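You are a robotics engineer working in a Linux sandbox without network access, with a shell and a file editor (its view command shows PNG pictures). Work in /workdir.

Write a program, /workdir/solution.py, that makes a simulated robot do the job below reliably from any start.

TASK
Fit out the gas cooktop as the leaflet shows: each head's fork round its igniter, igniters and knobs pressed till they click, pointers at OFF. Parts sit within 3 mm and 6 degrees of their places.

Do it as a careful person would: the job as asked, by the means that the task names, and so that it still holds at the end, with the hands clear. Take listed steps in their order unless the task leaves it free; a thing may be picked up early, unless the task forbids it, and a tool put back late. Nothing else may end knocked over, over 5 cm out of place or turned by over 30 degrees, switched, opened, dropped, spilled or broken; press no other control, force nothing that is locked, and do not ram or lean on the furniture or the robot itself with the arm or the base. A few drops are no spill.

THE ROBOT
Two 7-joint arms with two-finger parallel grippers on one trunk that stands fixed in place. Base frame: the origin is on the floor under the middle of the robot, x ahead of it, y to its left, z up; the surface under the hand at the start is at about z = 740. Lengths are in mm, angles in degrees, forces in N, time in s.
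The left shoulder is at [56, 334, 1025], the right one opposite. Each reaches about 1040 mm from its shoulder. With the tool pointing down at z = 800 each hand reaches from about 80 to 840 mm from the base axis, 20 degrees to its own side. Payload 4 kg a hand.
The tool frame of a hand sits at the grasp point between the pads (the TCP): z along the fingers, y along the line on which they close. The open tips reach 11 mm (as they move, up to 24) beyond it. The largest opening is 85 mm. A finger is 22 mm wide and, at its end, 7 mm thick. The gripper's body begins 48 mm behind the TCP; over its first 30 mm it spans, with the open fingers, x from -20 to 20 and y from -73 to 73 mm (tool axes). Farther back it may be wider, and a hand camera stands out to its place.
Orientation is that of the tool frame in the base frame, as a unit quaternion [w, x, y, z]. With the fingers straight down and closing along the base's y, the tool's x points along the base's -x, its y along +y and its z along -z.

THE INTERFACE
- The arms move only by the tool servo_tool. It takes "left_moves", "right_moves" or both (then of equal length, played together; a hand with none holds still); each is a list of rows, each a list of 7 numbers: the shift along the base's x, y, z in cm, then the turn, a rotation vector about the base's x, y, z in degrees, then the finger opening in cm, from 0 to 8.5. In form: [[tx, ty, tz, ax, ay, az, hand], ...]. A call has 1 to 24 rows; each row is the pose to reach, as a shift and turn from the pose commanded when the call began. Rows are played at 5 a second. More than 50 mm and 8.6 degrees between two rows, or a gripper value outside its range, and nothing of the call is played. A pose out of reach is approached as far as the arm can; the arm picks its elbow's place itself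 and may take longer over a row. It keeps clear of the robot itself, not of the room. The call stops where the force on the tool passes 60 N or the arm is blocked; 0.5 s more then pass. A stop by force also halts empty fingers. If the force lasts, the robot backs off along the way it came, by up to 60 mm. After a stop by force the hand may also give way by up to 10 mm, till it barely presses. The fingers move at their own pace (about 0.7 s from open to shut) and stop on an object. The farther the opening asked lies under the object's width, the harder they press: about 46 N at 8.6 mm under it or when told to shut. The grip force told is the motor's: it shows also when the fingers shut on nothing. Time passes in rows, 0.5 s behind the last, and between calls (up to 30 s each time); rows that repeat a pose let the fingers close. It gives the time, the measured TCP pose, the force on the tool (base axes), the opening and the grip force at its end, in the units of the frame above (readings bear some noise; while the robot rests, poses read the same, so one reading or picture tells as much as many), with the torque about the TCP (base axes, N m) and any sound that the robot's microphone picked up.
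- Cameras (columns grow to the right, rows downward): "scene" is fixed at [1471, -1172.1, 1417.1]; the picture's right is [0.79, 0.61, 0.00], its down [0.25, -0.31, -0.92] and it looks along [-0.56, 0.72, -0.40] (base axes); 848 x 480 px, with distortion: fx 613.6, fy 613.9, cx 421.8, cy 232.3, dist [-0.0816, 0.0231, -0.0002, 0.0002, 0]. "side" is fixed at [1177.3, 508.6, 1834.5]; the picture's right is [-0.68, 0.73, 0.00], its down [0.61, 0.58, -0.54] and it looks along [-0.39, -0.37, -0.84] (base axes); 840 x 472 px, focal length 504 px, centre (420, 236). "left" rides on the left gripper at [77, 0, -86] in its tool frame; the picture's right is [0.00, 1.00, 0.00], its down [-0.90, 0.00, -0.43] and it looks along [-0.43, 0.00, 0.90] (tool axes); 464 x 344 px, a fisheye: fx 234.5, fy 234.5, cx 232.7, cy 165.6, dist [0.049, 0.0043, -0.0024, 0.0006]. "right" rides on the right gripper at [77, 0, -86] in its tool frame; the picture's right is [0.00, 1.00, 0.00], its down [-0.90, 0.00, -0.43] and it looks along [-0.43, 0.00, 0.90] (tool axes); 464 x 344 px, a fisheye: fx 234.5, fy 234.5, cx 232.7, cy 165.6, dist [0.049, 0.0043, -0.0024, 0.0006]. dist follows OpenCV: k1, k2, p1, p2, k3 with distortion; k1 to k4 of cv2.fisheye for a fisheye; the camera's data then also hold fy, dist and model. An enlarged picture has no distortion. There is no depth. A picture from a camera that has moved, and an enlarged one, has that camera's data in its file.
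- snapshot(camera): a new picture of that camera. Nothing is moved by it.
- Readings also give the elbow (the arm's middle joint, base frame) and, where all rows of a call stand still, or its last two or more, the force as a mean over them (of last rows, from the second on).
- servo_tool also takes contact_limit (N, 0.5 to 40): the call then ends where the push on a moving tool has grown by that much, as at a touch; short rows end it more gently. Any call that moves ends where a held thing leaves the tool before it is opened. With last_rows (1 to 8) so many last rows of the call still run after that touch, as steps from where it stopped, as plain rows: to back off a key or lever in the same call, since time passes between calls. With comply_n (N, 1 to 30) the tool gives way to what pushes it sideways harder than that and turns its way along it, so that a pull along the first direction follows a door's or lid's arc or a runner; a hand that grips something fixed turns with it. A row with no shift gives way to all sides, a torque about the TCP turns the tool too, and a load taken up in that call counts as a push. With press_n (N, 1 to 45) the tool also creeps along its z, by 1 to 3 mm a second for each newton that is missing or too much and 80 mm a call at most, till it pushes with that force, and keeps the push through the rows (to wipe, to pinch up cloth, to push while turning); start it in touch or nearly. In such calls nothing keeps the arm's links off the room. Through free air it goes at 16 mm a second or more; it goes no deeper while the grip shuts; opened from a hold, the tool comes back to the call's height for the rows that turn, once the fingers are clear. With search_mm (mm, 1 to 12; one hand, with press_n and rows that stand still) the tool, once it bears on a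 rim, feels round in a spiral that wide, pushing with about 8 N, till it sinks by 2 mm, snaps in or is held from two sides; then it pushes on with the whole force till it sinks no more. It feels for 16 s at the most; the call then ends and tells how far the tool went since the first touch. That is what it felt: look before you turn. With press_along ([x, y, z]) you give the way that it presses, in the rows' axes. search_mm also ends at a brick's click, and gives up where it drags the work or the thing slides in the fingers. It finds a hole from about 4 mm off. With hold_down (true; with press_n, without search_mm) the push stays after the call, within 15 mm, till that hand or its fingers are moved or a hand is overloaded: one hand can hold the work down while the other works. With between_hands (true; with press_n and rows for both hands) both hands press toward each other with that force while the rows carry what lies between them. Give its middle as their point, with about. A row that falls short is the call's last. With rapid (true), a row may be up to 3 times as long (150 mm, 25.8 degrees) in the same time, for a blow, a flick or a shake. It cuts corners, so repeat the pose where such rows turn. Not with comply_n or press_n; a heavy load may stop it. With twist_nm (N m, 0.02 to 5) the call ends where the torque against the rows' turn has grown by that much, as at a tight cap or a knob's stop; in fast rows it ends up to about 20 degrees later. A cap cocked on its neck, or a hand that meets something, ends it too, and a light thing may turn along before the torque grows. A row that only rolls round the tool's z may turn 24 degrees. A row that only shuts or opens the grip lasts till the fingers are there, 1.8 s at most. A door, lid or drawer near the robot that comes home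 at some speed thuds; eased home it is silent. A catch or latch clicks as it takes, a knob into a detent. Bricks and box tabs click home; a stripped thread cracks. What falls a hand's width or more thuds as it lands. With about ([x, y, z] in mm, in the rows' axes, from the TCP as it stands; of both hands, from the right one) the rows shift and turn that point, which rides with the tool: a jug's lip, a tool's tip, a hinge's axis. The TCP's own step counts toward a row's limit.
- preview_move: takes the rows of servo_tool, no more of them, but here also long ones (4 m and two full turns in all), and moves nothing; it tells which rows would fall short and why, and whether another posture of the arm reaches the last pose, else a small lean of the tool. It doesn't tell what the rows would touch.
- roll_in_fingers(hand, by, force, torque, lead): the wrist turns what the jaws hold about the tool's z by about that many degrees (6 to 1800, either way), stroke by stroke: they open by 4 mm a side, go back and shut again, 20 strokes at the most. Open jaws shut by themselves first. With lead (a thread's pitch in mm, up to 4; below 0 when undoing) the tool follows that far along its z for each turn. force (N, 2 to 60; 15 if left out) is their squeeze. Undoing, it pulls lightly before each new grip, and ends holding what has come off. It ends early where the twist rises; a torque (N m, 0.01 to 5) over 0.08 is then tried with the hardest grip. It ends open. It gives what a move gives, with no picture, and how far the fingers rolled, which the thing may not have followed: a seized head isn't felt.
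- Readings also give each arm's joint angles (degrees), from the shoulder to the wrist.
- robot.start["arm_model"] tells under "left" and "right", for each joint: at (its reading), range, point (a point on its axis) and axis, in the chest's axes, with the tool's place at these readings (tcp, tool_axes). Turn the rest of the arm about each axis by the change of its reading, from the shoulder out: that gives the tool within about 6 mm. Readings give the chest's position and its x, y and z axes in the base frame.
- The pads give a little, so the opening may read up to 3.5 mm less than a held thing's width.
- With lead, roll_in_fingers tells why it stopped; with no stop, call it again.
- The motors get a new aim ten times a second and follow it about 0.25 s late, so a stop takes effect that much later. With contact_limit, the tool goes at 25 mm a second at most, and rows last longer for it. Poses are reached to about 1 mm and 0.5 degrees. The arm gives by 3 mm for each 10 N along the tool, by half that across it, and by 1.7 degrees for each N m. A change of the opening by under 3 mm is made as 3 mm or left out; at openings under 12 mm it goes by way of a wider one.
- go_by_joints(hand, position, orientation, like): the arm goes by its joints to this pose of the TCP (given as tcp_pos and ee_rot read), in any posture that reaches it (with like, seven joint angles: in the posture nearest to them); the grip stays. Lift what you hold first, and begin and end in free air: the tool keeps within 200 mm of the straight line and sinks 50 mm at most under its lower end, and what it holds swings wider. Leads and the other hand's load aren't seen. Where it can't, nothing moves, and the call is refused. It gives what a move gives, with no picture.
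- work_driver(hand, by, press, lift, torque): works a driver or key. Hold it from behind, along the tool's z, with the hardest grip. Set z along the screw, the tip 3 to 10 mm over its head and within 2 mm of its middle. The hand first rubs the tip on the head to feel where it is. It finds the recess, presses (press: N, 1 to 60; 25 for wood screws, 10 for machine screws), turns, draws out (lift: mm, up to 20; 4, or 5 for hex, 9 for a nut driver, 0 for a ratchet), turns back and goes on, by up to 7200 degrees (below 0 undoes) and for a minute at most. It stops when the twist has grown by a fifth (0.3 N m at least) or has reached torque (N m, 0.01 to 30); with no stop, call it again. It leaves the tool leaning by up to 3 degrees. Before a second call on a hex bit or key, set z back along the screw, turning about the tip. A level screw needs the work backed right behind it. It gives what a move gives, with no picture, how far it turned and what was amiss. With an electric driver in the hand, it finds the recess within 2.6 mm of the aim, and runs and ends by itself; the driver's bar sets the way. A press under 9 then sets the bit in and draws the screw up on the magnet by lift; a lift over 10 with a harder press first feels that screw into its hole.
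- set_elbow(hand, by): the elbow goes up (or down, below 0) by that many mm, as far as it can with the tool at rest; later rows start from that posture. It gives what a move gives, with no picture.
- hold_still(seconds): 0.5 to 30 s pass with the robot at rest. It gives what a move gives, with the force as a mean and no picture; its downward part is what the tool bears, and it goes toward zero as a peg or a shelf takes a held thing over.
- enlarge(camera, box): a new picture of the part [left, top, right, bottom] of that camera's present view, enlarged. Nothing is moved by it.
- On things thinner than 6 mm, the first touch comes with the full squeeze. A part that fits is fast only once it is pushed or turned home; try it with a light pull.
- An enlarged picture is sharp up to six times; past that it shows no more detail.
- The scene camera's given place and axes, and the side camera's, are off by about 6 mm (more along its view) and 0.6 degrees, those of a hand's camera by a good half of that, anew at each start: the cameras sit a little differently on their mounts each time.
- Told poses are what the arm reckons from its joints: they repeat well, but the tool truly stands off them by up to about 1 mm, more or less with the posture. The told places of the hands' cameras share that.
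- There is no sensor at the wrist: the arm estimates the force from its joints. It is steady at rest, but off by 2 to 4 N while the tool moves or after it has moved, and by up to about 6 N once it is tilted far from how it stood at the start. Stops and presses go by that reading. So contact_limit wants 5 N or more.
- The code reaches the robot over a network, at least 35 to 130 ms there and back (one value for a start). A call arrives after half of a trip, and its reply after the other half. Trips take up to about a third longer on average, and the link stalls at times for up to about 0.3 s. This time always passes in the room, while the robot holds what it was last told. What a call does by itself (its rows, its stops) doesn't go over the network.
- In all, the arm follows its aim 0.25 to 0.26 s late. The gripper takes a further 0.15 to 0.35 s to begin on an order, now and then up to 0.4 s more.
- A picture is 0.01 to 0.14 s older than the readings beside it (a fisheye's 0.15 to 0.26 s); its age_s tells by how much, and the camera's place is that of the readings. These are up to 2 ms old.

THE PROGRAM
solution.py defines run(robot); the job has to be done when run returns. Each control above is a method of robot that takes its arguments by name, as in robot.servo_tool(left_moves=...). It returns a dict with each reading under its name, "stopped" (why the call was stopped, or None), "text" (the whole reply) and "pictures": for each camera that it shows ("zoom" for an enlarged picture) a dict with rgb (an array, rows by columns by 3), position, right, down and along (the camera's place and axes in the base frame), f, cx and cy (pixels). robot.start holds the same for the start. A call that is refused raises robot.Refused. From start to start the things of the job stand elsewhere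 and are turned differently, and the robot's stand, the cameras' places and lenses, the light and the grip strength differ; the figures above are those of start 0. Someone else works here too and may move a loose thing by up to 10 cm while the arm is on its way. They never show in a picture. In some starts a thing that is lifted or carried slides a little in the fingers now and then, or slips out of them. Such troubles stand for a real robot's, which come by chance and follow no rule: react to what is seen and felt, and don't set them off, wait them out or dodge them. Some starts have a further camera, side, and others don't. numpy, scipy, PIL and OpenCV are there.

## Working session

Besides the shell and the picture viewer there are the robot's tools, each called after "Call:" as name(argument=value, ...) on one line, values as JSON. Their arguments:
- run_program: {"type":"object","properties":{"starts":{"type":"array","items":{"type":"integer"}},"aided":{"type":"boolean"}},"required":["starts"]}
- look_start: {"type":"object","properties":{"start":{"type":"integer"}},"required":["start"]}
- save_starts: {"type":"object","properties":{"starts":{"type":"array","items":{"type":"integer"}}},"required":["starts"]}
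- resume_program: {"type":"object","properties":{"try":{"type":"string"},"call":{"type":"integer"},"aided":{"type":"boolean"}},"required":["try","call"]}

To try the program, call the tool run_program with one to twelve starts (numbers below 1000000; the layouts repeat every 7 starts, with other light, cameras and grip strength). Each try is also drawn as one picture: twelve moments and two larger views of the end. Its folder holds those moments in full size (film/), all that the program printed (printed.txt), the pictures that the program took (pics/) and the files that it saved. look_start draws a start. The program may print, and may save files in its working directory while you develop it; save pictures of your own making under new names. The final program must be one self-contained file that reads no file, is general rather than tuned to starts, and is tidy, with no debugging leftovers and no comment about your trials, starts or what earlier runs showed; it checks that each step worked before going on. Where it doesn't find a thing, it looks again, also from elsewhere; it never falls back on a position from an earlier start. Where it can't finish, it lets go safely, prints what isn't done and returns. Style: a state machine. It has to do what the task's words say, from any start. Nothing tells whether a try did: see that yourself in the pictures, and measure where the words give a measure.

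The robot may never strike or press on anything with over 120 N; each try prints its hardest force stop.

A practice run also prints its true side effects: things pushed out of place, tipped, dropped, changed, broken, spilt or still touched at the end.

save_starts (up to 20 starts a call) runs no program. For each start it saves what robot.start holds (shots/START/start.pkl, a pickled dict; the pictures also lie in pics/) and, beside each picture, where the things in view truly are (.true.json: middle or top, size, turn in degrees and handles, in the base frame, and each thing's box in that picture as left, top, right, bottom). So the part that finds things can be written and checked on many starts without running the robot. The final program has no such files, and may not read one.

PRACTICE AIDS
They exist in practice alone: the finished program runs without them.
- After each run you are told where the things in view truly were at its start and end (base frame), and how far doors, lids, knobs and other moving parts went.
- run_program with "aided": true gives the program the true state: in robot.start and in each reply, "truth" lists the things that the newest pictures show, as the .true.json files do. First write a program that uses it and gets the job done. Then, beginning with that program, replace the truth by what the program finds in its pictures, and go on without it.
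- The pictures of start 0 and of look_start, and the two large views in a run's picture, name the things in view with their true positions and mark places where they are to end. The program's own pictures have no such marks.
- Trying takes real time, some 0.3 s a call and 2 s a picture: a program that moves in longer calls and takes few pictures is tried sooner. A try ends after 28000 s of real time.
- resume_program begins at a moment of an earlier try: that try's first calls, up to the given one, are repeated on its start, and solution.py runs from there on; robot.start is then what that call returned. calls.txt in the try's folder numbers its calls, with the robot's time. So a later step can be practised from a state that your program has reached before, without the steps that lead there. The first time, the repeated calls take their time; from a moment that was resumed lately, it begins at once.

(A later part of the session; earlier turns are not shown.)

```bash
cd /workdir && cat src/3_vision.py src/4_arms.py
```

```text
# ---------------------------------------------------------------- vision

def sample(image, pixels):
    """Bilinear samples at an array of pixels with two leading axes."""
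    pixels = np.asarray(pixels, np.float32)
    return cv2.remap(image, pixels[..., 0], pixels[..., 1], cv2.INTER_LINEAR, borderMode=cv2.BORDER_REPLICATE)


def edge_field(lab, soft):
    """Edge directions as doubled angles, so that polarity is lost; strong edges all count alike."""
    dx = cv2.Sobel(lab, cv2.CV_32F, 1, 0, scale=1 / 8)
    dy = cv2.Sobel(lab, cv2.CV_32F, 0, 1, scale=1 / 8)
    xx, yy, xy = (dx * dx).sum(2), (dy * dy).sum(2), (dx * dy).sum(2)
    return np.dstack([xx - yy, 2 * xy]) / (xx + yy + soft ** 2)[..., None]


def doubled(normals):
    return np.stack([normals[..., 0] ** 2 - normals[..., 1] ** 2, 2 * normals[..., 0] * normals[..., 1]], -1)


class View:
    """An enlarged picture (a pinhole image), the camera's pose and the hand that stands in its way."""

    def __init__(self, picture, camera, hand):
        self.rgb = np.asarray(picture['rgb'], np.float32) / 255
        self.lab = cv2.GaussianBlur(cv2.cvtColor(self.rgb, cv2.COLOR_RGB2Lab), (0, 0), 1.0)
        self.focal, self.centre = picture['f'], np.array([picture['cx'], picture['cy']]) - 0.5
        self.camera, self.eye, self.hand = camera, camera[:3, 3], hand

    def project(self, points):
        local = (points - self.eye) @ self.camera[:3, :3]
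        return local[..., :2] / np.maximum(local[..., 2:], 1e-3) * self.focal + self.centre

    def scale(self, points):
        """Pixels per mm at these points."""
        return self.focal / np.maximum((points - self.eye) @ self.camera[:3, 2], 1)

    def normals(self, points, directions):
        along = unit(self.project(points + directions * 0.1) - self.project(points))
        return np.stack([-along[..., 1], along[..., 0]], -1)

    def shows(self, points, others=(), margin=1.0):
        pixels = self.project(points)
        seen = ((pixels > 3) & (pixels < np.array(self.rgb.shape[1::-1]) - 4)).all(1)
        for thing in (self.hand, *others):
            if thing is not None and seen.any():
                seen[seen] = ~thing.hides(points[seen], self.eye, margin)
        return seen

    def edges(self, thing, others=()):
        """The edge points of a thing that this view shows, in the thing's frame."""
        edges = thing.shape.edges
        eye = apply(inverse(thing.pose), self.eye)
        edges = edges[((eye - edges[:, :3]) * edges[:, 6:9]).sum(1) >= 0]
        edges = edges[self.shows(apply(thing.pose, edges[:, :3]), others)]
        return edges[~thing.shape.hides(edges[:, :3], eye, -0.6)]

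    def find_edges(self, pixels, normals, window):
        """Offset along each normal to the likeliest edge within `window` pixels, and its strength."""
        reach = int(np.ceil(window.max() * 2)) + 2
        steps = np.arange(-reach, reach + 1) / 2
        line = pixels[:, None] + normals[:, None] * steps[:, None]
        along = normals[:, None, ::-1] * [1, -1]
        profile = sum(sample(self.lab, line + along * k) for k in (-1.5, 0, 1.5)) / 3
        slope = np.linalg.norm(profile[:, 2:] - profile[:, :-2], axis=2)
        before, peak, after, steps = slope[:, :-2], slope[:, 1:-1], slope[:, 2:], steps[2:-2]
        score = peak / (peak + 2) * np.exp(-(steps / window[:, None]) ** 2)
        score[(peak < before) | (peak < after) | (np.abs(steps) > window[:, None])] = 0
        best = np.arange(len(pixels)), score.argmax(1)
        bend = np.minimum(before[best] - 2 * peak[best] + after[best], -1e-6)
        offset = steps[best[1]] + np.clip((before[best] - after[best]) / bend / 4, -0.25, 0.25)
        return offset, peak[best] * (score[best] > 0)

    def colour(self, thing):
        """Median brightness and saturation on top of a part, or None if that is out of sight."""
        radius, z = thing.shape.probe
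        angles = np.radians(np.arange(0, 360, 90 if thing.shape is GRATE else 30))
        points = apply(thing.pose, np.c_[radius * np.cos(angles), radius * np.sin(angles), z + 0 * angles])
        points = points[self.shows(points)]
        if not len(points):
            return None
        rgb = np.median(sample(self.rgb, self.project(points)[None])[0], axis=0)
        return rgb.max(), 1 - rgb.min() / max(rgb.max(), 0.15)


def measure(thing, views, others, window):
    """For each edge point in view: where it is, how a shift moves it across the edge in the picture,
    how far off the edge was found (mm), the edge's strength and the size of a pixel (mm)."""
    rows = [np.zeros((0, 9))]
    for view in views:
        edges = view.edges(thing, others)
        if len(edges):
            points = apply(thing.pose, edges[:, :3])
            normals = view.normals(points, edges[:, 3:6] @ thing.pose[:3, :3].T)
            pixels, scale = view.project(points), view.scale(points)
            offset, strength = view.find_edges(pixels, normals, np.maximum(window * scale, 2))
            moves = [((view.project(points + axis * 0.1) - pixels) * normals).sum(1) * 10 for axis in np.eye(3)]
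            rows.append(np.c_[points, np.transpose(moves / scale), offset / scale, strength, 1 / scale])
    return np.vstack(rows)


def fit(thing, views, sigma, others=(), axes=None, windows=(1.6, 1.0, 0.6)):
    """Pull a thing's edges onto those in the pictures and return the share of them that match.

    sigma: how well its pose is known along and about `axes` (its own place with base axes by default)."""
    axes = frame(thing.pose[:3, 3]) if axes is None else axes
    start, change = inverse(axes) @ thing.pose, np.zeros(6)
    for window in windows:
        rows = measure(thing, views, others, window)
        if len(rows) < 8:
            return 0.0
        moves, (offset, strength, pixel) = rows[:, 3:6] @ axes[:3, :3], rows[:, 6:].T
        slopes = np.c_[moves, np.radians(np.cross(apply(inverse(axes), rows[:, :3]), moves))]
        noise = np.hypot(0.08, 0.35 * pixel)
        trust = (strength / (strength + 1.5)) ** 2 * min(1, 25 / len(rows)) / noise ** 2
        prior, step = np.asarray(sigma, float) ** -2, np.zeros(6)
        for _ in range(5):
            weight = trust / (1 + ((offset - slopes @ step) / np.maximum(window / 3, noise)) ** 2)
            normal = slopes.T @ (slopes * weight[:, None]) + np.diag(prior)
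            step = np.linalg.solve(normal, slopes.T @ (weight * offset) - prior * change)
        change = change + step
        thing.pose = axes @ frame(change[:3], change[3:]) @ start
    return np.mean((strength > 0.8) & (np.abs(offset - slopes @ step) < np.hypot(0.3, 0.8 * pixel)))


def choose(thing, views, poses, blur, others=()):
    """Put the thing at that one of the poses where its edges run best along those in the pictures."""
    poses, score = np.array(poses), 0
    for view in views:
        edges = view.edges(thing, others)
        edges = edges[::1 + len(edges) // 250]
        if len(edges):
            points = apply(poses, edges[:, :3])
            normals = view.normals(points, edges[:, 3:6] @ np.swapaxes(poses[:, :3, :3], 1, 2))
            width = blur * np.median(view.scale(points[0]))
            field = cv2.GaussianBlur(edge_field(view.lab, 1.5), (0, 0), max(width, 0.5))
            score = score + (sample(field, view.project(points)) * doubled(normals)).sum((1, 2))
    if np.any(score):
        thing.pose = poses[np.argmax(score)]


def spread(reach, step):
    return np.arange(-round(reach / step), round(reach / step) + 1) * step


def around(pose, reach, step, turn=0, turn_step=1):
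    """Poses on a level grid about a pose."""
    turned = [pose @ level(0, 0, 0, yaw) for yaw in spread(turn, turn_step)]
    shifts = np.zeros((len(spread(reach, step)) ** 2, 1, 4, 4))
    shifts[:, 0, :2, 3] = list(itertools.product(spread(reach, step), repeat=2))
    return (np.array(turned) + shifts).reshape(-1, 4, 4)


class Plan:
    """The edges that some views show of a level rectangle, looked at from straight above."""

    def __init__(self, views, low, high, step):
        self.views, self.low, self.step, self.layers = views, np.array(low, float), step, {}
        self.grid = np.dstack(np.meshgrid(np.arange(low[0], high[0], step), np.arange(low[1], high[1], step)))

    def layer(self, z):
        if z not in self.layers:
            points = np.dstack([self.grid, np.full(self.grid.shape[:2], z)])
            field, total = 0, 1e-9
            for view in self.views:
                coarse = points[::4, ::4]
                seen = view.shows(coarse.reshape(-1, 3)).reshape(coarse.shape[:2]).astype(np.float32)
                seen = cv2.resize(seen, points.shape[1::-1]) > 0.99
                weight = seen * unit(view.eye - points)[..., 2] ** 8
                shrink = self.step * np.median(view.scale(coarse))
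                lab = cv2.GaussianBlur(view.lab, (0, 0), shrink / 2) if shrink > 2 else view.lab
                field = field + edge_field(sample(lab, view.project(points)), 2.5) * weight[..., None]
                total = total + weight
            self.layers[z] = (field / total[..., None]).astype(np.float32)
        return self.layers[z]

    def matches(self, shape, z, yaws, count):
        """The best `count` places for a shape that stands at height z, as (score, pose)."""
        edges = shape.edges[shape.edges[:, 9] > 0]
        half = int(np.hypot(*edges[:, :2].T).max() / self.step) + 2
        scores = []
        for yaw in yaws:
            turn, score = level(0, 0, 0, yaw), 0
            for height in np.unique(edges[:, 2]):
                rows = edges[edges[:, 2] == height]
                cells = np.round(apply(turn, rows[:, :3])[:, :2] / self.step).astype(int) + half
                kernel = np.zeros((2 * half + 1, 2 * half + 1, 2), np.float32)
                np.add.at(kernel, (cells[:, 1], cells[:, 0]), -doubled(apply(turn, rows[:, 3:6])))
                layer = self.layer(round(z + height))
                for k in range(2):
                    score = score + cv2.filter2D(layer[..., k], -1, kernel[..., k], borderType=cv2.BORDER_CONSTANT)
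            scores.append(score / len(edges))
        best, which, found = np.max(scores, 0), np.argmax(scores, 0), []
        for _ in range(count):
            row, column = np.unravel_index(best.argmax(), best.shape)
            found.append((best[row, column], level(*self.grid[row, column], z, yaws[which[row, column]])))
            cv2.circle(best, (int(column), int(row)), max(half // 2, 6), -1, -1)
        return found


# ---------------------------------------------------------------- arms

MOUNT = frame((77, 0, -85.5), (0, -25.5, 0)) @ level(0, 0, 0, 90)     # the hand camera in the tool frame
UPPER_ARM, FOREARM, WRIST = 421.0, 314.5, 309.5
READY_JOINTS = [-22, 26, -27, 69, 12, 87, -3]
ROWS_PER_CALL = 24


def leg(start, end, step):
    """Rows from one pose to another that begin and end gently, `step` mm apart at the most."""
    length = max(np.linalg.norm(end[:3, 3] - start[:3, 3]) / step, np.linalg.norm(turn_between(start, end)) / 7.5)
    count = max(int(np.ceil(1.5 * length)), 1)
    return [blend(start, end, part * part * (3 - 2 * part)) for part in np.arange(1, count + 1) / count]


class Arm:
    """One arm with its gripper and its camera."""

    def __init__(self, robot, name):
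        self.robot, self.name, self.side = robot, name, 1 if name == 'left' else -1
        self.shoulder = np.array(robot.start['chest position']) + [58, self.side * 335, 0]
        self.lens = robot.start['pictures'][name]
        self.mount, self.opening = MOUNT, 85.0
        self.read(robot.start)

    def read(self, reply):
        w, x, y, z = reply[self.name + '_ee_rot']
        self.pose = frame(reply[self.name + '_tcp_pos'], Rotation.from_quat([x, y, z, w]).as_rotvec(degrees=True))
        self.force = np.array(reply[self.name + '_ft_force'])
        self.width = reply[self.name + '_gripper_width']
        self.squeeze = reply[self.name + '_grip_force']
        self.stopped = reply.get('stopped')
        self.clicked = any(sound in str(reply.get('heard')) for sound in ('snap', 'click'))

    def strain(self, poses):
        """How awkward each of a stack of tool poses is; infinite where the arm should not go."""
        line = poses[:, :3, 3] - WRIST * poses[:, :3, 2] - self.shoulder
        reach, along = np.linalg.norm(line, axis=1), unit(line)
        outward = unit(np.cross([0, 0, self.side], along))
        lift = np.cos(0.26) * np.cross(along, outward) * self.side + np.sin(0.26) * outward
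        ahead = (UPPER_ARM ** 2 - FOREARM ** 2 + reach ** 2) / (2 * reach)
        elbow = along * ahead[:, None] + lift * np.sqrt(np.maximum(UPPER_ARM ** 2 - ahead ** 2, 0))[:, None]
        bend = np.degrees(np.arccos(np.clip((unit(line - elbow) * poses[:, :3, 2]).sum(1), -1, 1)))
        twist = heading_of(poses) - np.degrees(np.arctan2(line[:, 1], line[:, 0]))
        cost = (np.maximum(reach - 680, 0) / 30) ** 2 + (np.maximum(32 - bend, 0) / 12) ** 2 + (twist / 70) ** 2
        cost += (np.maximum(-self.side * poses[:, 1, 3] - 130, 0) / 40) ** 2
        fine = (reach < 715) & (reach > 300) & (bend > 17) & (np.abs(twist) < 110) & (np.abs(heading_of(poses)) < 88)
        return np.where(fine, cost, np.inf)

    def servo(self, poses, **options):
        """Play poses as rows; False if the robot stopped on the way."""
        origin = self.pose
        for first in range(0, len(poses), ROWS_PER_CALL):
            batch = poses[first:first + ROWS_PER_CALL]
            rows = [np.r_[(pose - origin)[:3, 3] / 10, turn_between(origin, pose), self.opening / 10].tolist()
                    for pose in batch]
            self.read(self.robot.servo_tool(**{self.name + '_moves': rows}, **options))
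            if self.stopped:
                return False
            origin = batch[-1]
        return True

    def follow(self, poses, step=45.0):
        """Straight legs through the poses, then a short rest."""
        rows, last = [], self.pose
        for pose in poses:
            more = leg(last, pose, step)
            if rows and len(rows) + len(more) + 3 > ROWS_PER_CALL:
                if not self.servo(rows):
                    return False
                rows = []
            rows, last = rows + more, pose
        return self.servo(rows + [last] * 3)

    def settle(self, pose):
        """Creep onto a pose that is close by."""
        for _ in range(3):
            off = np.linalg.norm((pose - self.pose)[:3, 3] * [1, 1, 0.3])
            if off < 0.35 and np.linalg.norm(turn_between(self.pose, pose)) < 0.5:
                break
            if not self.follow([pose], 10):
                return False
        return True

    def feel(self, pose, step, limit=8):
        """Go slowly to a pose, or as far as a touch; True if it got there."""
        count = int(np.ceil(np.linalg.norm((pose - self.pose)[:3, 3]) / step))
        rows = [blend(self.pose, pose, part) for part in np.arange(1, count + 1) / count]
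        return self.servo(rows + [pose], contact_limit=limit)

    def grip(self, opening):
        self.opening = min(opening, 85.0)
        self.servo([self.pose])

    def press(self, most, depth):
        """Push down in short steps until it clicks, the force is `most` or the tool has sunk by `depth`."""
        top, free, pushed = self.pose[2, 3], self.force[2], 0.0
        while not self.clicked and self.force[2] - free < most and top - self.pose[2, 3] < depth and pushed < 45:
            pushed += 2.5
            if not self.servo([raised(self.pose, -2.5)] * 2):
                break
        clicked, excess = self.clicked, pushed - (top - self.pose[2, 3])
        if not self.stopped and excess > 1:
            self.servo(leg(self.pose, raised(self.pose, excess - 0.5), 10))
        return clicked or self.clicked

    def probe(self, force, reach):
        """Feel round for the hole, then push; True if it clicked."""
        self.servo([self.pose] * 3, press_n=force, press_along=[0, 0, -1], search_mm=reach)
        return self.clicked

    def unfold(self, pose):
        """Go by the joints into the working posture, with the camera in front."""
        if self.pose[2, 3] < pose[2, 3] + 10:
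            self.follow([raised(self.pose, pose[2, 3] + 20 - self.pose[2, 3])])
        x, y, z, w = Rotation.from_matrix(pose[:3, :3]).as_quat().tolist()
        self.read(self.robot.go_by_joints(hand=self.name, position=pose[:3, 3].tolist(),
                                          orientation=[w, x, y, z], like=READY_JOINTS))
        self.read(self.robot.hold_still(seconds=0.5))

    def picture(self, box):
        picture = self.robot.enlarge(camera=self.name, box=[int(edge) for edge in box])['pictures']['zoom']
        axes = np.transpose([picture['right'], picture['down'], picture['along']])
        told = frame(picture['position'], Rotation.from_matrix(axes).as_rotvec(degrees=True))
        self.pose = told @ inverse(MOUNT)
        return View(picture, self.pose @ self.mount, Thing(hand_shape(self.width), self.pose))

    def look(self, centre, radius):
        """A list with an enlarged picture of a ball in space; empty if its middle is out of view."""
        local = apply(inverse(self.pose @ self.mount), centre)
        angle, focal = np.arccos(unit(local)[2]), self.lens['f']
        pixel = [self.lens['cx'], self.lens['cy']] + unit(local[:2]) * focal * angle * (1 + 0.05 * angle ** 2)
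        half = max(1.1 * focal * np.arcsin(min(radius / np.linalg.norm(local), 0.55)), 36)
        size = self.lens['rgb'].shape[1::-1]
        if (pixel < 0).any() or (pixel > size).any():
            return []
        return [self.picture([*np.maximum(pixel - half, 0), *np.minimum(pixel + half, size)])]

    def calibrate(self):
        """Find where the camera really sits from the open pads in its picture."""
        self.mount = MOUNT
        views = [self.picture(box) for box in ([90, 180, 210, 300], [255, 180, 375, 300])]
        pads = views[0].hand
        for view in views:
            view.hand = None
        choose(pads, views, [pads.pose @ frame(d) for d in itertools.product(spread(12, 2), repeat=3)], 1.2)
        fit(pads, views, (4, 4, 4, 0.01, 0.01, 0.01), axes=pads.pose, windows=(2, 1.2))
        quality = fit(pads, views, (4, 4, 4, 0.35, 0.35, 0.35), axes=pads.pose, windows=(0.8, 0.5))
        self.mount = inverse(pads.pose) @ views[0].camera
        return quality > 0.7
```

```bash
cd /workdir && cat src/5_planner.py hook.py vw.py
```

```text
# ---------------------------------------------------------------- planning

TILTS = np.arange(0, 36, 5)
LOOK = 70.0         # how far over a part the hand looks at it


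class Grasps:
    """The ways to take a part, as tool poses in its frame: [turn about its axis, grip and tilt]."""

    def __init__(self, shape):
        self.shape, self.cloud = shape, hand_cloud(shape.width)
        corner = frame((11, 0, -tip_reach(shape.width)))
        ways = [level(x, 0, shape.low, heading) @ tool_pose((0.18 * tilt - 11, 0, 0), 0, tilt) @ corner
                for x, heading in shape.grips for tilt in TILTS]
        self.poses = np.array([[level(0, 0, 0, turn * 360 / shape.turns) @ way for way in ways]
                               for turn in range(shape.turns)])
        own = clearance(apply(self.poses.reshape(-1, 4, 4), self.cloud) - [0, 0, 4], [Thing(shape, np.eye(4))])
        tilts = np.tile(((TILTS - 12) / 16) ** 2, len(shape.grips))
        self.own = np.where(own.reshape(shape.turns, -1) > 1.2, tilts, np.inf)

    def costs(self, arms, pose, things):
        """The cost of each grasp of the part at this pose among these things: [arm, turn, way]."""
        tools = (pose @ self.poses).reshape(-1, 4, 4)
        costs = np.array([(arm.strain(tools) + arm.strain(raised(tools, LOOK))) / 2 for arm in arms])
        costs += self.own.ravel() / 2
        possible = np.isfinite(costs).any(0)
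        if possible.any():
            clouds = apply(tools[possible], self.cloud)
            over = clouds[..., 2] - clouds[..., 2].min(1, keepdims=True)
            clouds[..., 2] -= np.minimum(0.3 * over, 8) + 0.5
            gap = clearance(clouds, things)
            costs[:, possible] += np.where(gap > 1, np.maximum(10 - gap, 0) ** 2 / 16, np.inf)
        return costs.reshape(len(arms), *self.own.shape)


def pairings(pick, place):
    """The best grasp for both ends of a move, for each turn of the part at its end: costs and indices."""
    total = np.array([pick + np.roll(place, -turn, axis=1) for turn in range(pick.shape[1])])
    total = total.reshape(len(total), -1)
    return total.min(1), np.transpose(np.unravel_index(total.argmin(1), pick.shape))


def route(start, end, cloud, things):
    """The lowest way from one tool pose to another that keeps the cloud clear: up, across and down."""
    def clear(a, b):
        count = 2 + int(max(np.linalg.norm((b - a)[:3, 3]) / 10, np.linalg.norm(turn_between(a, b)) / 4))
        poses = np.array([blend(a, b, part) for part in np.linspace(0, 1, count)])
        return clearance(apply(poses, cloud) - [0, 0, 14], things).min() > 10

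    def at(pose, height):
        return raised(pose, max(height - pose[2, 3], 0))

    middle = shifted(blend(start, end, 0.5), (80, 0, 0))
    for height in min(start[2, 3], end[2, 3]) + np.arange(0, 330, 15):
        for corners in ([start, end], [start, middle, end]):
            corners = [at(corner, height) for corner in corners]
            if all(clear(a, b) for a, b in zip(corners, corners[1:])):
                way = [start, *corners, end]
                return [b for a, b in zip(way, way[1:]) if not np.allclose(a, b)]
    return [at(start, height), at(end, height), end]




# ======== development hook
import pickle as _pk, time as _tm, traceback as _tb, os as _os
np.set_printoptions(precision=2,suppress=True,linewidth=250)
_L=open('log.txt','w'); _S=dict(t=0,n=0,truth=None,job=None,state='',pics=[],call=0)
def _log(*a): print(*a,file=_L,flush=True)
def _pv(T): return np.r_[T[:3,3],yaw_of(T),lean_of(T)]
def _six(T): return np.r_[T[:3,3],Rotation.from_matrix(T[:3,:3]).as_rotvec(degrees=True)]
_read=Arm.read
def read(self,r):
    _read(self,r); _S['t']=r['t']
    if r.get('truth'): _S['truth']=r['truth']
Arm.read=read
_servo=Arm.servo
def servo(self,poses,**o):
    ok=_servo(self,poses,**o); d=(self.pose-poses[-1])[:3,3]; r=_S['last']
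    _log('   #%d %.1f %s n%d %s'%(_S['call'],_S['t'],self.name[0],len(poses),o or ''),self.pose[:3,3].round(1),'h%.0f t%.0f'%(heading_of(self.pose),180-lean_of(self.pose)),'err',d.round(1),'%.1f'%np.linalg.norm(turn_between(self.pose,poses[-1])),'F',self.force,'w',self.width,self.squeeze,'q',np.round(r[self.name+'_joint angles'])[[3,4,5,6]],r.get('heard') or '',self.stopped or '',[l for l in r['text'].split('\n') if not l.startswith(('left','right','chest','t:','heard','stopped','truth'))] or '')
    return ok
Arm.servo=servo
class _Spy:
    def __init__(s,r): s._r=r
    def __getattr__(s,k):
        f=getattr(s._r,k)
        if k in('start','Refused'): return f
        def g(**kw):
            r=f(**kw); _S['call']+=1
            if k!='enlarge': _S['last']=r
            if r.get('truth'): _S['truth']=r['truth']
            if k=='enlarge': _S['pic']=r['pictures']['zoom']
            return r
        return g
_picture=Arm.picture
def picture(self,box):
    v=_picture(self,box); p=_S['pic']; v.id=len(_S['pics'])
    _S['pics'].append(dict(jpg=cv2.imencode('.jpg',np.ascontiguousarray(p['rgb'][...,::-1]),[cv2.IMWRITE_JPEG_QUALITY,97,cv2.IMWRITE_JPEG_SAMPLING_FACTOR,cv2.IMWRITE_JPEG_SAMPLING_FACTOR_444])[1],f=p['f'],cx=p['cx'],cy=p['cy'],camera=v.camera,tool=self.pose,w=self.width,state=_S['state'],call=_S['call'],truth=_S['truth']))
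    return v
Arm.picture=picture
_fit=fit; _F=[]
_TN={'grate':'pan grate','knob':'burner knob','cooktop':'gas cooktop',**{k+' head':k+' burner head' for k in BURNERS},**{k+' cap':k+' burner cap' for k in BURNERS}}
def fit(thing,views,sigma,others=(),axes=None,**kw):
    p0=thing.pose; q=_fit(thing,views,sigma,others,axes,**kw); tr=''
    T=[t for t in (_S['truth'] or []) if t['name']==_TN.get(thing.shape.name,thing.shape.name)]
    if T:
        c=apply(thing.pose,(0,8.5 if 'head' in thing.shape.name else 0,getattr(thing.shape,'height',-28)/2)); t=min(T,key=lambda t:np.linalg.norm(c-t['centre']))
        tr='| vs truth %s yaw %.1f tilt %s'%((c-t['centre']).round(1),wrap(yaw_of(thing.pose)-t['yaw'],max(getattr(thing.shape,'symmetry',360),1)),t.get('tilt'))
    _F.append(dict(name=thing.shape.name,before=p0,after=thing.pose,q=q,views=[v.id for v in views],state=_S['state'],others=[(o.shape.name,o.pose) for o in others],sigma=sigma,axes=axes))
    _log('      fit%d %s v%s q%.2f'%(len(_F)-1,thing.shape.name,[v.id for v in views],q),_pv(thing.pose).round(1),tr)
    return q
_held=Job.see_held
def see_held(self,*a,**k):
    ok=_held(self,*a,**k); m=self.move; _log('      held',ok,_six(m.grasp@m.held).round(2)); return ok
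Job.see_held=see_held
def _run(self):
    state=self.set_up; t0=_tm.time()
    try:
        while state:
            _S['state']=state.__name__; m=self.move; name=state.__name__
            _log('%s t=%.0f real=%.0f'%(name.upper(),_S['t'],_tm.time()-t0),*([m.seat.name,m.part.shape.name,m.arm.name,'cost %.1f'%m.cost] if name=='approach' else []))
            state=state()
            if name=='check' and m.part.pose is not None: _log('   RESULT',m.seat.name,'OK' if m.seat.part else 'NOT','click' if m.clicked else '',_pv(inverse(self.place(m.seat,m.turn))@m.part.pose).round(1))
            if name=='search': _log('   lost:',[p.shape.name for p in self.parts if p.pose is None])
            if name=='find_cooktop' and self.leaflet.pose is not None: _log('   leaflet',_pv(self.leaflet.pose),'table',self.table)
    except BaseException:
        _log(_tb.format_exc()); raise
    finally:
        _pk.dump(dict(pics=_S['pics'],fits=_F),open('log.pkl','wb'))
Job.run=_run
def run(robot):
    Job(_Spy(robot)).run()
exec(open('/workdir/dev.py').read().replace('[1-3]','[1-6]'))
SH={s.name:s for s in [COOKTOP,RACK,LEAFLET,IGNITER,FLAME_RING,KNOB,GRATE,WOK_RING,*HEADS.values(),*CAPS.values()]}
def load(run):
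    d=glob.glob(f'/workdir/runs/{run}*')[0] if '_' not in str(run) else f'/workdir/runs/{run}'
    return pickle.load(open(d+'/log.pkl','rb'))
def view(L,i):
    p=L['pics'][i]; v=View(dict(p,rgb=cv2.imdecode(p['jpg'],1)[...,::-1].copy()),p['camera'],Thing(hand_shape(p['w']),p['tool'])); v.id=i; v.tool=p['tool']; return v
def showfit(L,k,n=480):
    f=L['fits'][k]; t=Thing(SH[f['name']],f['after']); o=[Thing(SH[a],b) for a,b in f['others']]; out=[]
    for i in f['views']:
        v=view(L,i); im=overlay(v,[t],o,k=n/max(v.rgb.shape),window=.6); cv2.putText(im,'fit%d v%d %s q%.2f'%(k,i,f['name'],f['q']),(4,14),0,.5,(255,255,0)); out.append(im)
    return out
if __name__=='__main__':
    L=load(sys.argv[1]); ims=[]
    for a in sys.argv[2:]:
        if a[0]=='v': im=(view(L,int(a[1:])).rgb*255).astype(np.uint8); cv2.putText(im,a,(4,14),0,.5,(255,255,0)); ims.append(im)
        else: ims+=showfit(L,int(a))
    mont(ims,'v/a.png',min(4,len(ims)))
```

```bash
cd /workdir && cat src/6_job.py
```

```text
# ---------------------------------------------------------------- the job

TABLE = 740.0
WIDE = [92, 0, 372, 280]
RELAY_SPOTS = [(-55, -62, 0), (-120, -70, 0), (20, -130, 0),          # where to change grip, in the cooktop's frame
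               *itertools.product((-440, 440), (-40, 60), [-PLATE])]


class Seat:
    """Where a part belongs: a pose on the cooktop, or on the part that sits in the seat `under` it.

    entry: how far over that pose the part begins to engage."""

    def __init__(self, name, shape, pose, entry, under=None, clicks=False):
        self.name, self.shape, self.pose, self.entry, self.under = name, shape, pose, entry, under
        self.clicks, self.part, self.tries = clicks, None, 0


def leaflet_steps():
    """The seats, step by step as the leaflet orders them."""
    igniters, heads, caps, knobs, grates = {}, {}, {}, {}, {}
    for (size, (x, y, r)), spindle in zip(BURNERS.items(), SPINDLES):
        igniters[size] = Seat(size + ' igniter', IGNITER, level(x, y + r + 12, 1.5), 8, clicks=True)
        heads[size] = Seat(size + ' head', HEADS[size], level(x, y, 8), 27)
        caps[size] = Seat(size + ' cap', CAPS[size], level(0, 0, 7), 5, heads[size])
        knobs[size] = Seat(size + ' knob', KNOB, level(*spindle, 2), 16, clicks=True)
        grates[size] = Seat(size + ' grate', GRATE, level(x, y, 0), 5)
    flame_ring = Seat('flame ring', FLAME_RING, level(0, 0, 7), 5, heads['large'])
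    caps['large'] = Seat('large cap', CAPS['large'], level(0, 0, 9), 5, flame_ring)
    wok_ring = Seat('wok ring', WOK_RING, level(0, 0, 45.7), 6.3, grates['large'])
    return [list(step) for step in (igniters.values(), heads.values(), [flame_ring], caps.values(),
                                    knobs.values(), grates.values(), [wok_ring])]


class Move:
    """One part's way into a seat: by which arm and grasp, and turned by how much from the seat's pose."""

    def __init__(self, cost, part, seat, arm, grasp, turn):
        self.cost, self.part, self.seat, self.arm, self.grasp, self.turn = cost, part, seat, arm, grasp, turn
        self.held, self.clicked = inverse(grasp), False


class Job:
    """The state machine: each state is a method that returns the next one."""

    def __init__(self, robot):
        self.robot, self.arms = robot, [Arm(robot, 'left'), Arm(robot, 'right')]
        self.steps = leaflet_steps()
        self.seats = [seat for step in self.steps for seat in step]
        self.parts = [Thing(seat.shape, None) for seat in self.seats]
        self.grasps = {shape: Grasps(shape) for shape in {seat.shape for seat in self.seats}}
        self.cooktop, self.leaflet, self.rack = Thing(COOKTOP, None), Thing(LEAFLET, None), Thing(RACK, None)
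        self.table, self.move, self.lookouts = TABLE, None, []

    def run(self):
        state = self.set_up
        while state:
            state = state()

    # ------------------------------------------------------------ what is known

    def things(self, without=None):
        everything = [self.cooktop, self.leaflet, self.rack, *self.parts]
        return [thing for thing in everything if thing.pose is not None and thing is not without]

    def near(self, thing, reach=200):
        return [other for other in self.things(thing)
                if other.shape in (COOKTOP, LEAFLET) or apart(other.pose, thing.pose) < reach]

    def loose(self):
        return [part for part in self.parts if all(seat.part is not part for seat in self.seats)]

    def base(self, seat):
        return seat.under.part if seat.under else self.cooktop

    def place(self, seat, turn=0):
        return upright(self.base(seat).pose @ seat.pose) @ level(0, 0, 0, turn)

    def goal(self):
        """The tool pose that puts the held part into its seat."""
        return self.place(self.move.seat, self.move.turn) @ inverse(self.move.held)

    # ------------------------------------------------------------ moving

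    def home(self, arm):
        return tool_pose((540, arm.side * 430, self.table + 320), 0, 10)

    def travel(self, arm, pose, load=None):
        """Take the hand to a pose over everything in the way, once the other hand has made room."""
        other = self.arms[arm is self.arms[0]]
        if other.pose[1, 3] * other.side < 400 or other.pose[2, 3] < self.table + 280:
            other.follow(route(other.pose, self.home(other), hand_cloud(other.opening - PLAY), self.things()))
        cloud = hand_cloud(arm.width - PLAY)
        if load:
            cloud = np.vstack([cloud, apply(self.move.held, load.shape.cloud(8))])
        return arm.follow(route(arm.pose, pose, cloud, self.things(load)), 35 if load else 48)

    # ------------------------------------------------------------ seeing

    def close_up(self, arm, thing):
        return arm.look(apply(thing.pose, (0, 0, thing.shape.height / 2)), max(thing.shape.size + 10, 22))

    def sight(self, thing, views, reach, turn):
        """Refit a standing thing that is known within `reach` mm and `turn` degrees; True if it is there."""
        before, others = thing.pose, self.near(thing)
        turn = turn if thing.shape.symmetry > 5 else 0
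        choose(thing, views, around(thing.pose, reach, 1), 0.6, others)
        choose(thing, views, around(thing.pose, 0, 1, turn, 1), 0.4, others)
        quality = fit(thing, views, (2, 2, 1, 0.01, 0.01, 3 if turn else 0.01), others)
        colours = [colour for colour in (view.colour(thing) for view in views) if colour]
        dark = colours and np.mean(colours, 0)[0] < 0.55
        if quality > 0.55 and (dark or thing.shape.colour != 'dark'):
            return True
        thing.pose = before
        return False

    def see_held(self):
        """Refit the part between the pads; True if it is there."""
        move, arm, part = self.move, self.move.arm, self.move.part
        if abs(arm.width - part.shape.width) > 4:
            return False
        part.pose = arm.pose @ move.held
        views = self.close_up(arm, part)
        part.pose = arm.pose @ move.held
        pads = arm.pose @ frame((0, 0, tip_reach(arm.width) - 8))
        choose(part, views, around(part.pose, 3, 0.75), 0.4)
        quality = fit(part, views, (1.5, 1, 1.5, 1, 2, 1), axes=pads)
        move.held = inverse(arm.pose) @ part.pose
        return quality > 0.45

    def see_base(self, arm, seat, without):
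        """Refit what carries a seat, from the part of it that lies round the seat; True if it is there."""
        base, spot = self.base(seat), self.place(seat)[:3, 3]
        views = arm.look(spot, 130) if base.shape in (COOKTOP, GRATE) else []
        if seat.shape.size < 50:
            views += arm.look(spot, seat.shape.size + 22)
        others, before = self.things(base) if without is None else without, base.pose
        choose(base, views, around(base.pose, 3, 0.75), 0.5, others)
        turn = 0.3 if base is self.cooktop else 1
        if fit(base, views, (1.5, 1.5, 1.5, 0.1, 0.1, turn), others, frame(spot)) > 0.45:
            return True
        base.pose = before
        return False

    def scan(self, arm, z):
        """Look for the things whose place is not known on the level z in view."""
        view = arm.picture(WIDE)
        for thing in [*self.loose(), self.rack]:
            if thing.pose is not None and self.in_plain_view(view, thing):
                if not self.sight(thing, [view], 2, 2) and not self.sight(thing, self.close_up(arm, thing), 4, 6):
                    thing.pose = None
        reach = 0.85 * (view.eye[2] - z)
        centre = view.eye + view.camera[:3, 2] * (z - view.eye[2]) / view.camera[2, 2]
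        plan = Plan([view], centre[:2] - reach, centre[:2] + reach, 1.5)
        for shape in (GRATE, WOK_RING, RACK, *HEADS.values(), FLAME_RING, *CAPS.values(), KNOB, IGNITER):
            lost = [thing for thing in [*self.parts, self.rack] if thing.shape is shape and thing.pose is None]
            turn = 4 if shape in (GRATE, RACK) else shape.symmetry / 2
            for pose in self.candidates(plan, shape, z, len(lost) + 3) if lost else []:
                thing = Thing(shape, pose)
                if lost and self.is_free(thing) and self.sight(thing, self.close_up(arm, thing), 4, turn):
                    lost.pop().pose = thing.pose

    def candidates(self, plan, shape, z, count):
        yaws = np.arange(0, shape.symmetry, 3) if shape in (GRATE, RACK) else [90]
        poses = [pose for score, pose in plan.matches(shape, z, yaws, count) if score > 0.45]
        if shape is IGNITER and self.rack.pose is not None:
            poses = [self.rack.pose @ level(x, 0, 6.5) for x in (-45, 0, 45)] + poses
        return poses

    def in_plain_view(self, view, thing):
        points = apply(thing.pose, thing.shape.edges[:, :3])
        steep = unit(view.eye - thing.pose[:3, 3])[2] > 0.8
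        return steep and view.shows(points, self.near(thing)).mean() > 0.8

    def is_free(self, thing):
        """Whether a thing could stand there, beside those that are known."""
        cloud = apply(thing.pose, np.vstack([thing.shape.cloud(8), [0, 0, 0]])) + [0, 0, 4]
        others = [other for other in self.near(thing, 260) if not (thing.shape is IGNITER and other is self.rack)]
        return clearance(cloud[None], others)[0] > -3.5 and all(apart(o.pose, thing.pose) > 15 for o in others)

    # ------------------------------------------------------------ choosing

    def best_move(self, part, seat):
        """The cheapest move that brings a part into a seat, if need be by way of a relay spot."""
        grasps, others = self.grasps[part.shape], self.things(part)
        turns = np.arange(part.shape.turns) * 360 / part.shape.turns
        pick = grasps.costs(self.arms, upright(part.pose), self.near(part, 300))
        place = grasps.costs(self.arms, self.place(seat), others)

        def move(cost, to, turn, index):
            return Move(cost, part, to, self.arms[index[0]], grasps.poses[index[1], index[2]], turn)

        costs, indices = pairings(pick, place)
        costs = np.where(turns % part.shape.symmetry == 0, costs + np.abs(wrap(turns)) * 1e-4, np.inf)
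        moves = [move(costs.min(), seat, turns[costs.argmin()], indices[costs.argmin()])]
        for position in RELAY_SPOTS if costs.min() > 4 else []:
            spot = Seat('relay', part.shape, level(*position), 0)
            if apart(self.place(spot), part.pose) < 20:
                continue
            footprint = apply(self.place(spot), part.shape.cloud(8)) + [0, 0, 1]
            if clearance(footprint[None], others)[0] > 6:
                there = grasps.costs(self.arms, self.place(spot), others)
                (first, indices), (second, _) = pairings(pick, there), pairings(there, place)
                fits = (turns[:, None] + turns) % part.shape.symmetry == 0
                total = first + np.where(fits, second, np.inf).min(1) + 4
                moves.append(move(total.min(), spot, turns[total.argmin()], indices[total.argmin()]))
        return min(moves, key=lambda move: move.cost)

    # ------------------------------------------------------------ states

    def set_up(self):
        for arm in self.arms:
            arm.unfold(self.home(arm))
            if not arm.calibrate():
                arm.follow([shifted(self.home(arm), (60, arm.side * 60, -60))])
                arm.calibrate()
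        return self.find_cooktop

    def find_cooktop(self):
        views = []
        for x in (600, 680, 540):
            for arm in self.arms:
                self.travel(arm, self.home(arm))
                views.append(arm.picture(WIDE))
                self.travel(arm, tool_pose((x, arm.side * 90, self.table + 300), -20 * arm.side, 10))
                views.append(arm.picture(WIDE))
            plan = Plan(views[1::2], (350, -350), (1000, 350), 3)
            self.cooktop.pose = plan.matches(COOKTOP, self.table + PLATE, np.arange(60, 120, 1.5), 1)[0][1]
            if fit(self.cooktop, views[1::2], (5, 5, 8, 0.01, 0.01, 2), windows=(5, 3, 2)) > 0.5:
                break
        else:
            return self.finish
        self.table = self.cooktop.pose[2, 3] - PLATE
        self.leaflet.pose = self.cooktop.pose @ level(0, 260, -PLATE)
        choose(self.leaflet, views, [self.leaflet.pose @ level(x, y, 0, yaw) for x in spread(180, 4)
                                     for y in spread(60, 4) for yaw in spread(8, 2)], 2.5, [self.cooktop])
        self.lookouts = self.all_lookouts()[:4]
        return self.search

    def all_lookouts(self):
        spots = [(540, 430, 10), (720, 430, 20)], [(400, 450, 5), (600, 260, 10), (780, 300, 25), (640, 560, 15)]
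        return [(arm, tool_pose((x, arm.side * y, self.table + 320), 0, tilt), self.table)
                for group in spots for arm in self.arms[::-1] for x, y, tilt in group]

    def search(self):
        """Go through the lookouts until every part's place is known."""
        while self.lookouts and any(part.pose is None for part in self.parts):
            arm, pose, z = self.lookouts.pop(0)
            arm.opening = 85.0
            self.travel(arm, pose)
            self.scan(arm, z)
        return self.choose_move

    def lose(self, part):
        """Forget where a part is and search for it, first about where it was last."""
        arm, (x, y) = self.move.arm, part.pose[:2, 3]
        part.pose = None
        heading = np.degrees(np.arctan2(y - arm.shoulder[1], x - arm.shoulder[0]))
        poses = np.array([tool_pose((x, y, self.table + 250), heading, tilt) @ frame((-back, 0, 0))
                          for tilt in TILTS for back in (0, 40, 80)])
        pose = poses[np.argmin(arm.strain(poses) + np.tile([0, 0.5, 1.5], len(TILTS)))]
        self.lookouts = [(arm, pose, self.table), (arm, pose, self.table + PLATE), *self.all_lookouts()]
        return self.search

    def choose_move(self):
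        """Take the next step of the leaflet, with the part of it that is best at hand."""
        step = next(([s for s in step if not s.part] for step in self.steps if not all(s.part for s in step)), [])
        self.move = None
        for shape in {seat.shape: None for seat in step}:
            parts = [part for part in self.loose() if part.shape is shape and part.pose is not None]
            moves = [[self.best_move(part, seat) for part in parts]
                     for seat in step if seat.shape is shape and seat.tries < 8]
            if parts and moves:
                for row, column in zip(*linear_sum_assignment([[min(m.cost, 99) for m in row] for row in moves])):
                    if self.move is None or moves[row][column].cost < self.move.cost:
                        self.move = moves[row][column]
        if self.move is None or not np.isfinite(self.move.cost):
            return self.finish
        return self.approach

    def approach(self):
        move, arm, part = self.move, self.move.arm, self.move.part
        move.seat.tries += 1
        expected, arm.opening = part.pose, min(part.shape.width + PLAY, 85)
        self.travel(arm, raised(upright(part.pose) @ move.grasp, LOOK))
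        if not self.sight(part, self.close_up(arm, part), 5, 12):
            return self.lose(part)
        if apart(part.pose, expected) > 4 or abs(wrap(yaw_of(part.pose) - yaw_of(expected))) > 6:
            return self.choose_move
        return self.grasp

    def grasp(self):
        move, arm, part = self.move, self.move.arm, self.move.part
        pose = upright(part.pose) @ move.grasp
        over = raised(pose, part.shape.height - part.shape.low + 5)
        if arm.follow([over]) and arm.settle(over) and arm.feel(pose, 5):
            arm.grip(0)
            move.held = inverse(arm.pose) @ part.pose
            move.held[1, 3] = inverse(move.grasp)[1, 3]
            if abs(arm.width - part.shape.width) < 4 and arm.follow([raised(pose, 20)], 6) and self.see_held():
                return self.carry
        return self.put_back

    def put_back(self):
        """Set down whatever is held where the hand stands, and look for the part anew."""
        arm, part = self.move.arm, self.move.part
        if abs(arm.width - part.shape.width) < 4:
            part.pose = arm.pose @ self.move.held
            arm.feel(raised(arm.pose, self.table - part.pose[2, 3] - 2), 4)
        arm.grip(part.shape.width + PLAY)
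        arm.follow([raised(arm.pose, LOOK)])
        return self.lose(part)

    def carry(self):
        move, arm, part, seat = self.move, self.move.arm, self.move.part, self.move.seat
        heading = np.radians(heading_of(self.goal()))
        back = 0 if part.shape.size > 50 else part.shape.width / 2 + 14
        pose = shifted(self.goal(), (-back * np.cos(heading), -back * np.sin(heading), seat.entry + 30))
        self.travel(arm, pose, part)
        if not self.see_held():
            return self.put_back
        self.see_base(arm, seat, None)
        return self.align

    def align(self):
        move, arm = self.move, self.move.arm
        for _ in range(3):
            hover = raised(self.goal(), move.seat.entry + 5)
            arm.follow([raised(hover, max(arm.pose[2, 3] - hover[2, 3], 0)), hover], 20)
            arm.settle(hover)
            if not self.see_held():
                return self.put_back
            if np.linalg.norm((raised(self.goal(), move.seat.entry + 5) - hover)[:3, 3] * [1, 1, 0.3]) < 0.5:
                break
        return self.seat_part

    def seat_part(self):
        move, arm, seat = self.move, self.move.arm, self.move.seat
        goal = self.goal()
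        arm.feel(raised(goal, -1.5), 2.5)
        if seat.clicks:
            move.clicked = arm.press(0.75 * arm.squeeze, arm.pose[2, 3] - goal[2, 3] + 3) or arm.probe(30, 3)
        elif arm.pose[2, 3] - goal[2, 3] > 2.5:
            arm.probe(10, 4)
        return self.release

    def release(self):
        arm, part = self.move.arm, self.move.part
        part.pose = arm.pose @ self.move.held
        arm.grip(part.shape.width + PLAY)
        arm.follow([raised(arm.pose, 30), raised(arm.pose, LOOK)], 25)
        return self.check

    def check(self):
        move, arm, part, seat = self.move, self.move.arm, self.move.part, self.move.seat
        views, others = self.close_up(arm, part), self.near(part)
        choose(part, views, around(part.pose, 4, 0.75), 0.5, others)
        if fit(part, views, (2, 2, 2, 2, 2, 2), others) < 0.45:
            return self.lose(part)
        off = inverse(self.place(seat, move.turn)) @ part.pose
        if np.linalg.norm(off[:2, 3]) < 2.5 and abs(off[2, 3]) < 3 and lean_of(off) < 3 or True:
            seat.part = part
        return self.choose_move

    def finish(self):
        for arm in self.arms:
            self.travel(arm, self.home(arm))
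        undone = [seat.name for seat in self.seats if not seat.part]
        print('Not done: ' + ', '.join(undone) if undone else 'The cooktop is fitted out.')


def run(robot):
    Job(robot).run()
```

```bash
cd /workdir && cat dev.py truth.py mont.py | cut -c1-260; ls runs runs/009*; ls shots; ls v | head -50
```

```text
import glob,pickle,sys,time
import numpy as np, cv2
exec(''.join(open(f).read() for f in sorted(glob.glob('/workdir/src/[1-3]*.py'))))
from mont import mont
from truth import things
np.set_printoptions(precision=2,suppress=True,linewidth=200)
MOUNT0=frame((77,0,-85.5)); a=np.radians(25.5); MOUNT0[:3,:3]=np.array([[0,1,0],[-np.cos(a),0,-np.sin(a)],[-np.sin(a),0,np.cos(a)]]).T
def told(p):
    R=np.array([p['right'],p['down'],p['along']],float).T; u,_,vt=np.linalg.svd(R); T=np.eye(4); T[:3,:3]=u@vt; T[:3,3]=p['position']; return T
def mk(p,mount=MOUNT0,w=None,hand=True):
    tool=told(p)@inverse(MOUNT0); v=View(p,tool@mount,Thing(hand_shape(w if w is not None else p.get('w',85)),tool) if hand else None); v.tool=tool; return v
def logs(run,s): return pickle.load(open(f'/workdir/runs/{run:03d}_start{s}/log.pkl','rb'))
def overlay(view,ths,others=(),k=2,window=.8,crop=None):
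    im=cv2.resize((np.clip(view.rgb,0,1)**.8*255).astype(np.uint8),None,fx=k,fy=k,interpolation=cv2.INTER_CUBIC)
    for t in ths:
        rows=measure(t,[view],[o for o in others if o is not t],window)
        for r,uv in zip(rows,view.project(rows[:,:3])):
            ok=r[7]>.8 and abs(r[6])<np.hypot(.3,.8*r[8])
            cv2.circle(im,tuple(np.round(((uv+.5)*k-.5)*16).astype(int)),int(16*1.0),(0,255,0) if ok else (255,0,255),-1,cv2.LINE_AA,4)
    return im
def pv(T): return np.r_[T[:3,3],yaw_of(T),lean_of(T)]
def six(T): return np.r_[T[:3,3],Rotation.from_matrix(T[:3,:3]).as_rotvec(degrees=True)]
import json,glob,sys
def things(s):
    out=[]
    for f in sorted(glob.glob(f'/workdir/shots/{s}/pics/*.true.json')):
        for t in json.load(open(f))['things']:
            if not any(o['name']==t['name'] and o['centre']==t['centre'] for o in out): out.append(t)
    return out
if __name__=='__main__':
    for s in sys.argv[1:]:
        print('start',s)
        for t in sorted(things(s),key=lambda t:t['name']): print('  ',t['name'],t['centre'],t['size'],t['yaw'],{k:v for k,v in t.items() if k not in('name','centre','size','yaw','tilt','foot_top_z','box')})
import sys, numpy as np
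from PIL import Image
def mont(files,out,cols=2,scale=1.0):
    ims=[Image.open(f).convert('RGB') if isinstance(f,str) else Image.fromarray(f) for f in files]
    ims=[i.resize((int(i.width*scale),int(i.height*scale)),Image.LANCZOS) if scale!=1 else i for i in ims]
    w=max(i.width for i in ims);h=max(i.height for i in ims)
    rows=(len(ims)+cols-1)//cols
    M=Image.new('RGB',(w*cols,h*rows))
    for k,i in enumerate(ims): M.paste(i,((k%cols)*w,(k//cols)*h))
    M.save(out)
if __name__=='__main__':
    mont(sys.argv[4:],sys.argv[1],int(sys.argv[2]),float(sys.argv[3]))
runs:
002_start6
003_start1
004_start1
005_start1
006_start1
007_start0
007_start1
007_start10
007_start11
007_start2
007_start3
007_start4
007_start5
007_start6
007_start7
007_start8
007_start9
008_start0
008_start4
009_start0

runs/009_start0:
calls.txt
film
film.png
log.pkl
log.txt
pics
printed.txt
solution.py
0
1
10
11
12
13
2
3
4
5
6
7
8
9
M1.pkl
a.png
b.png
res.pkl
```

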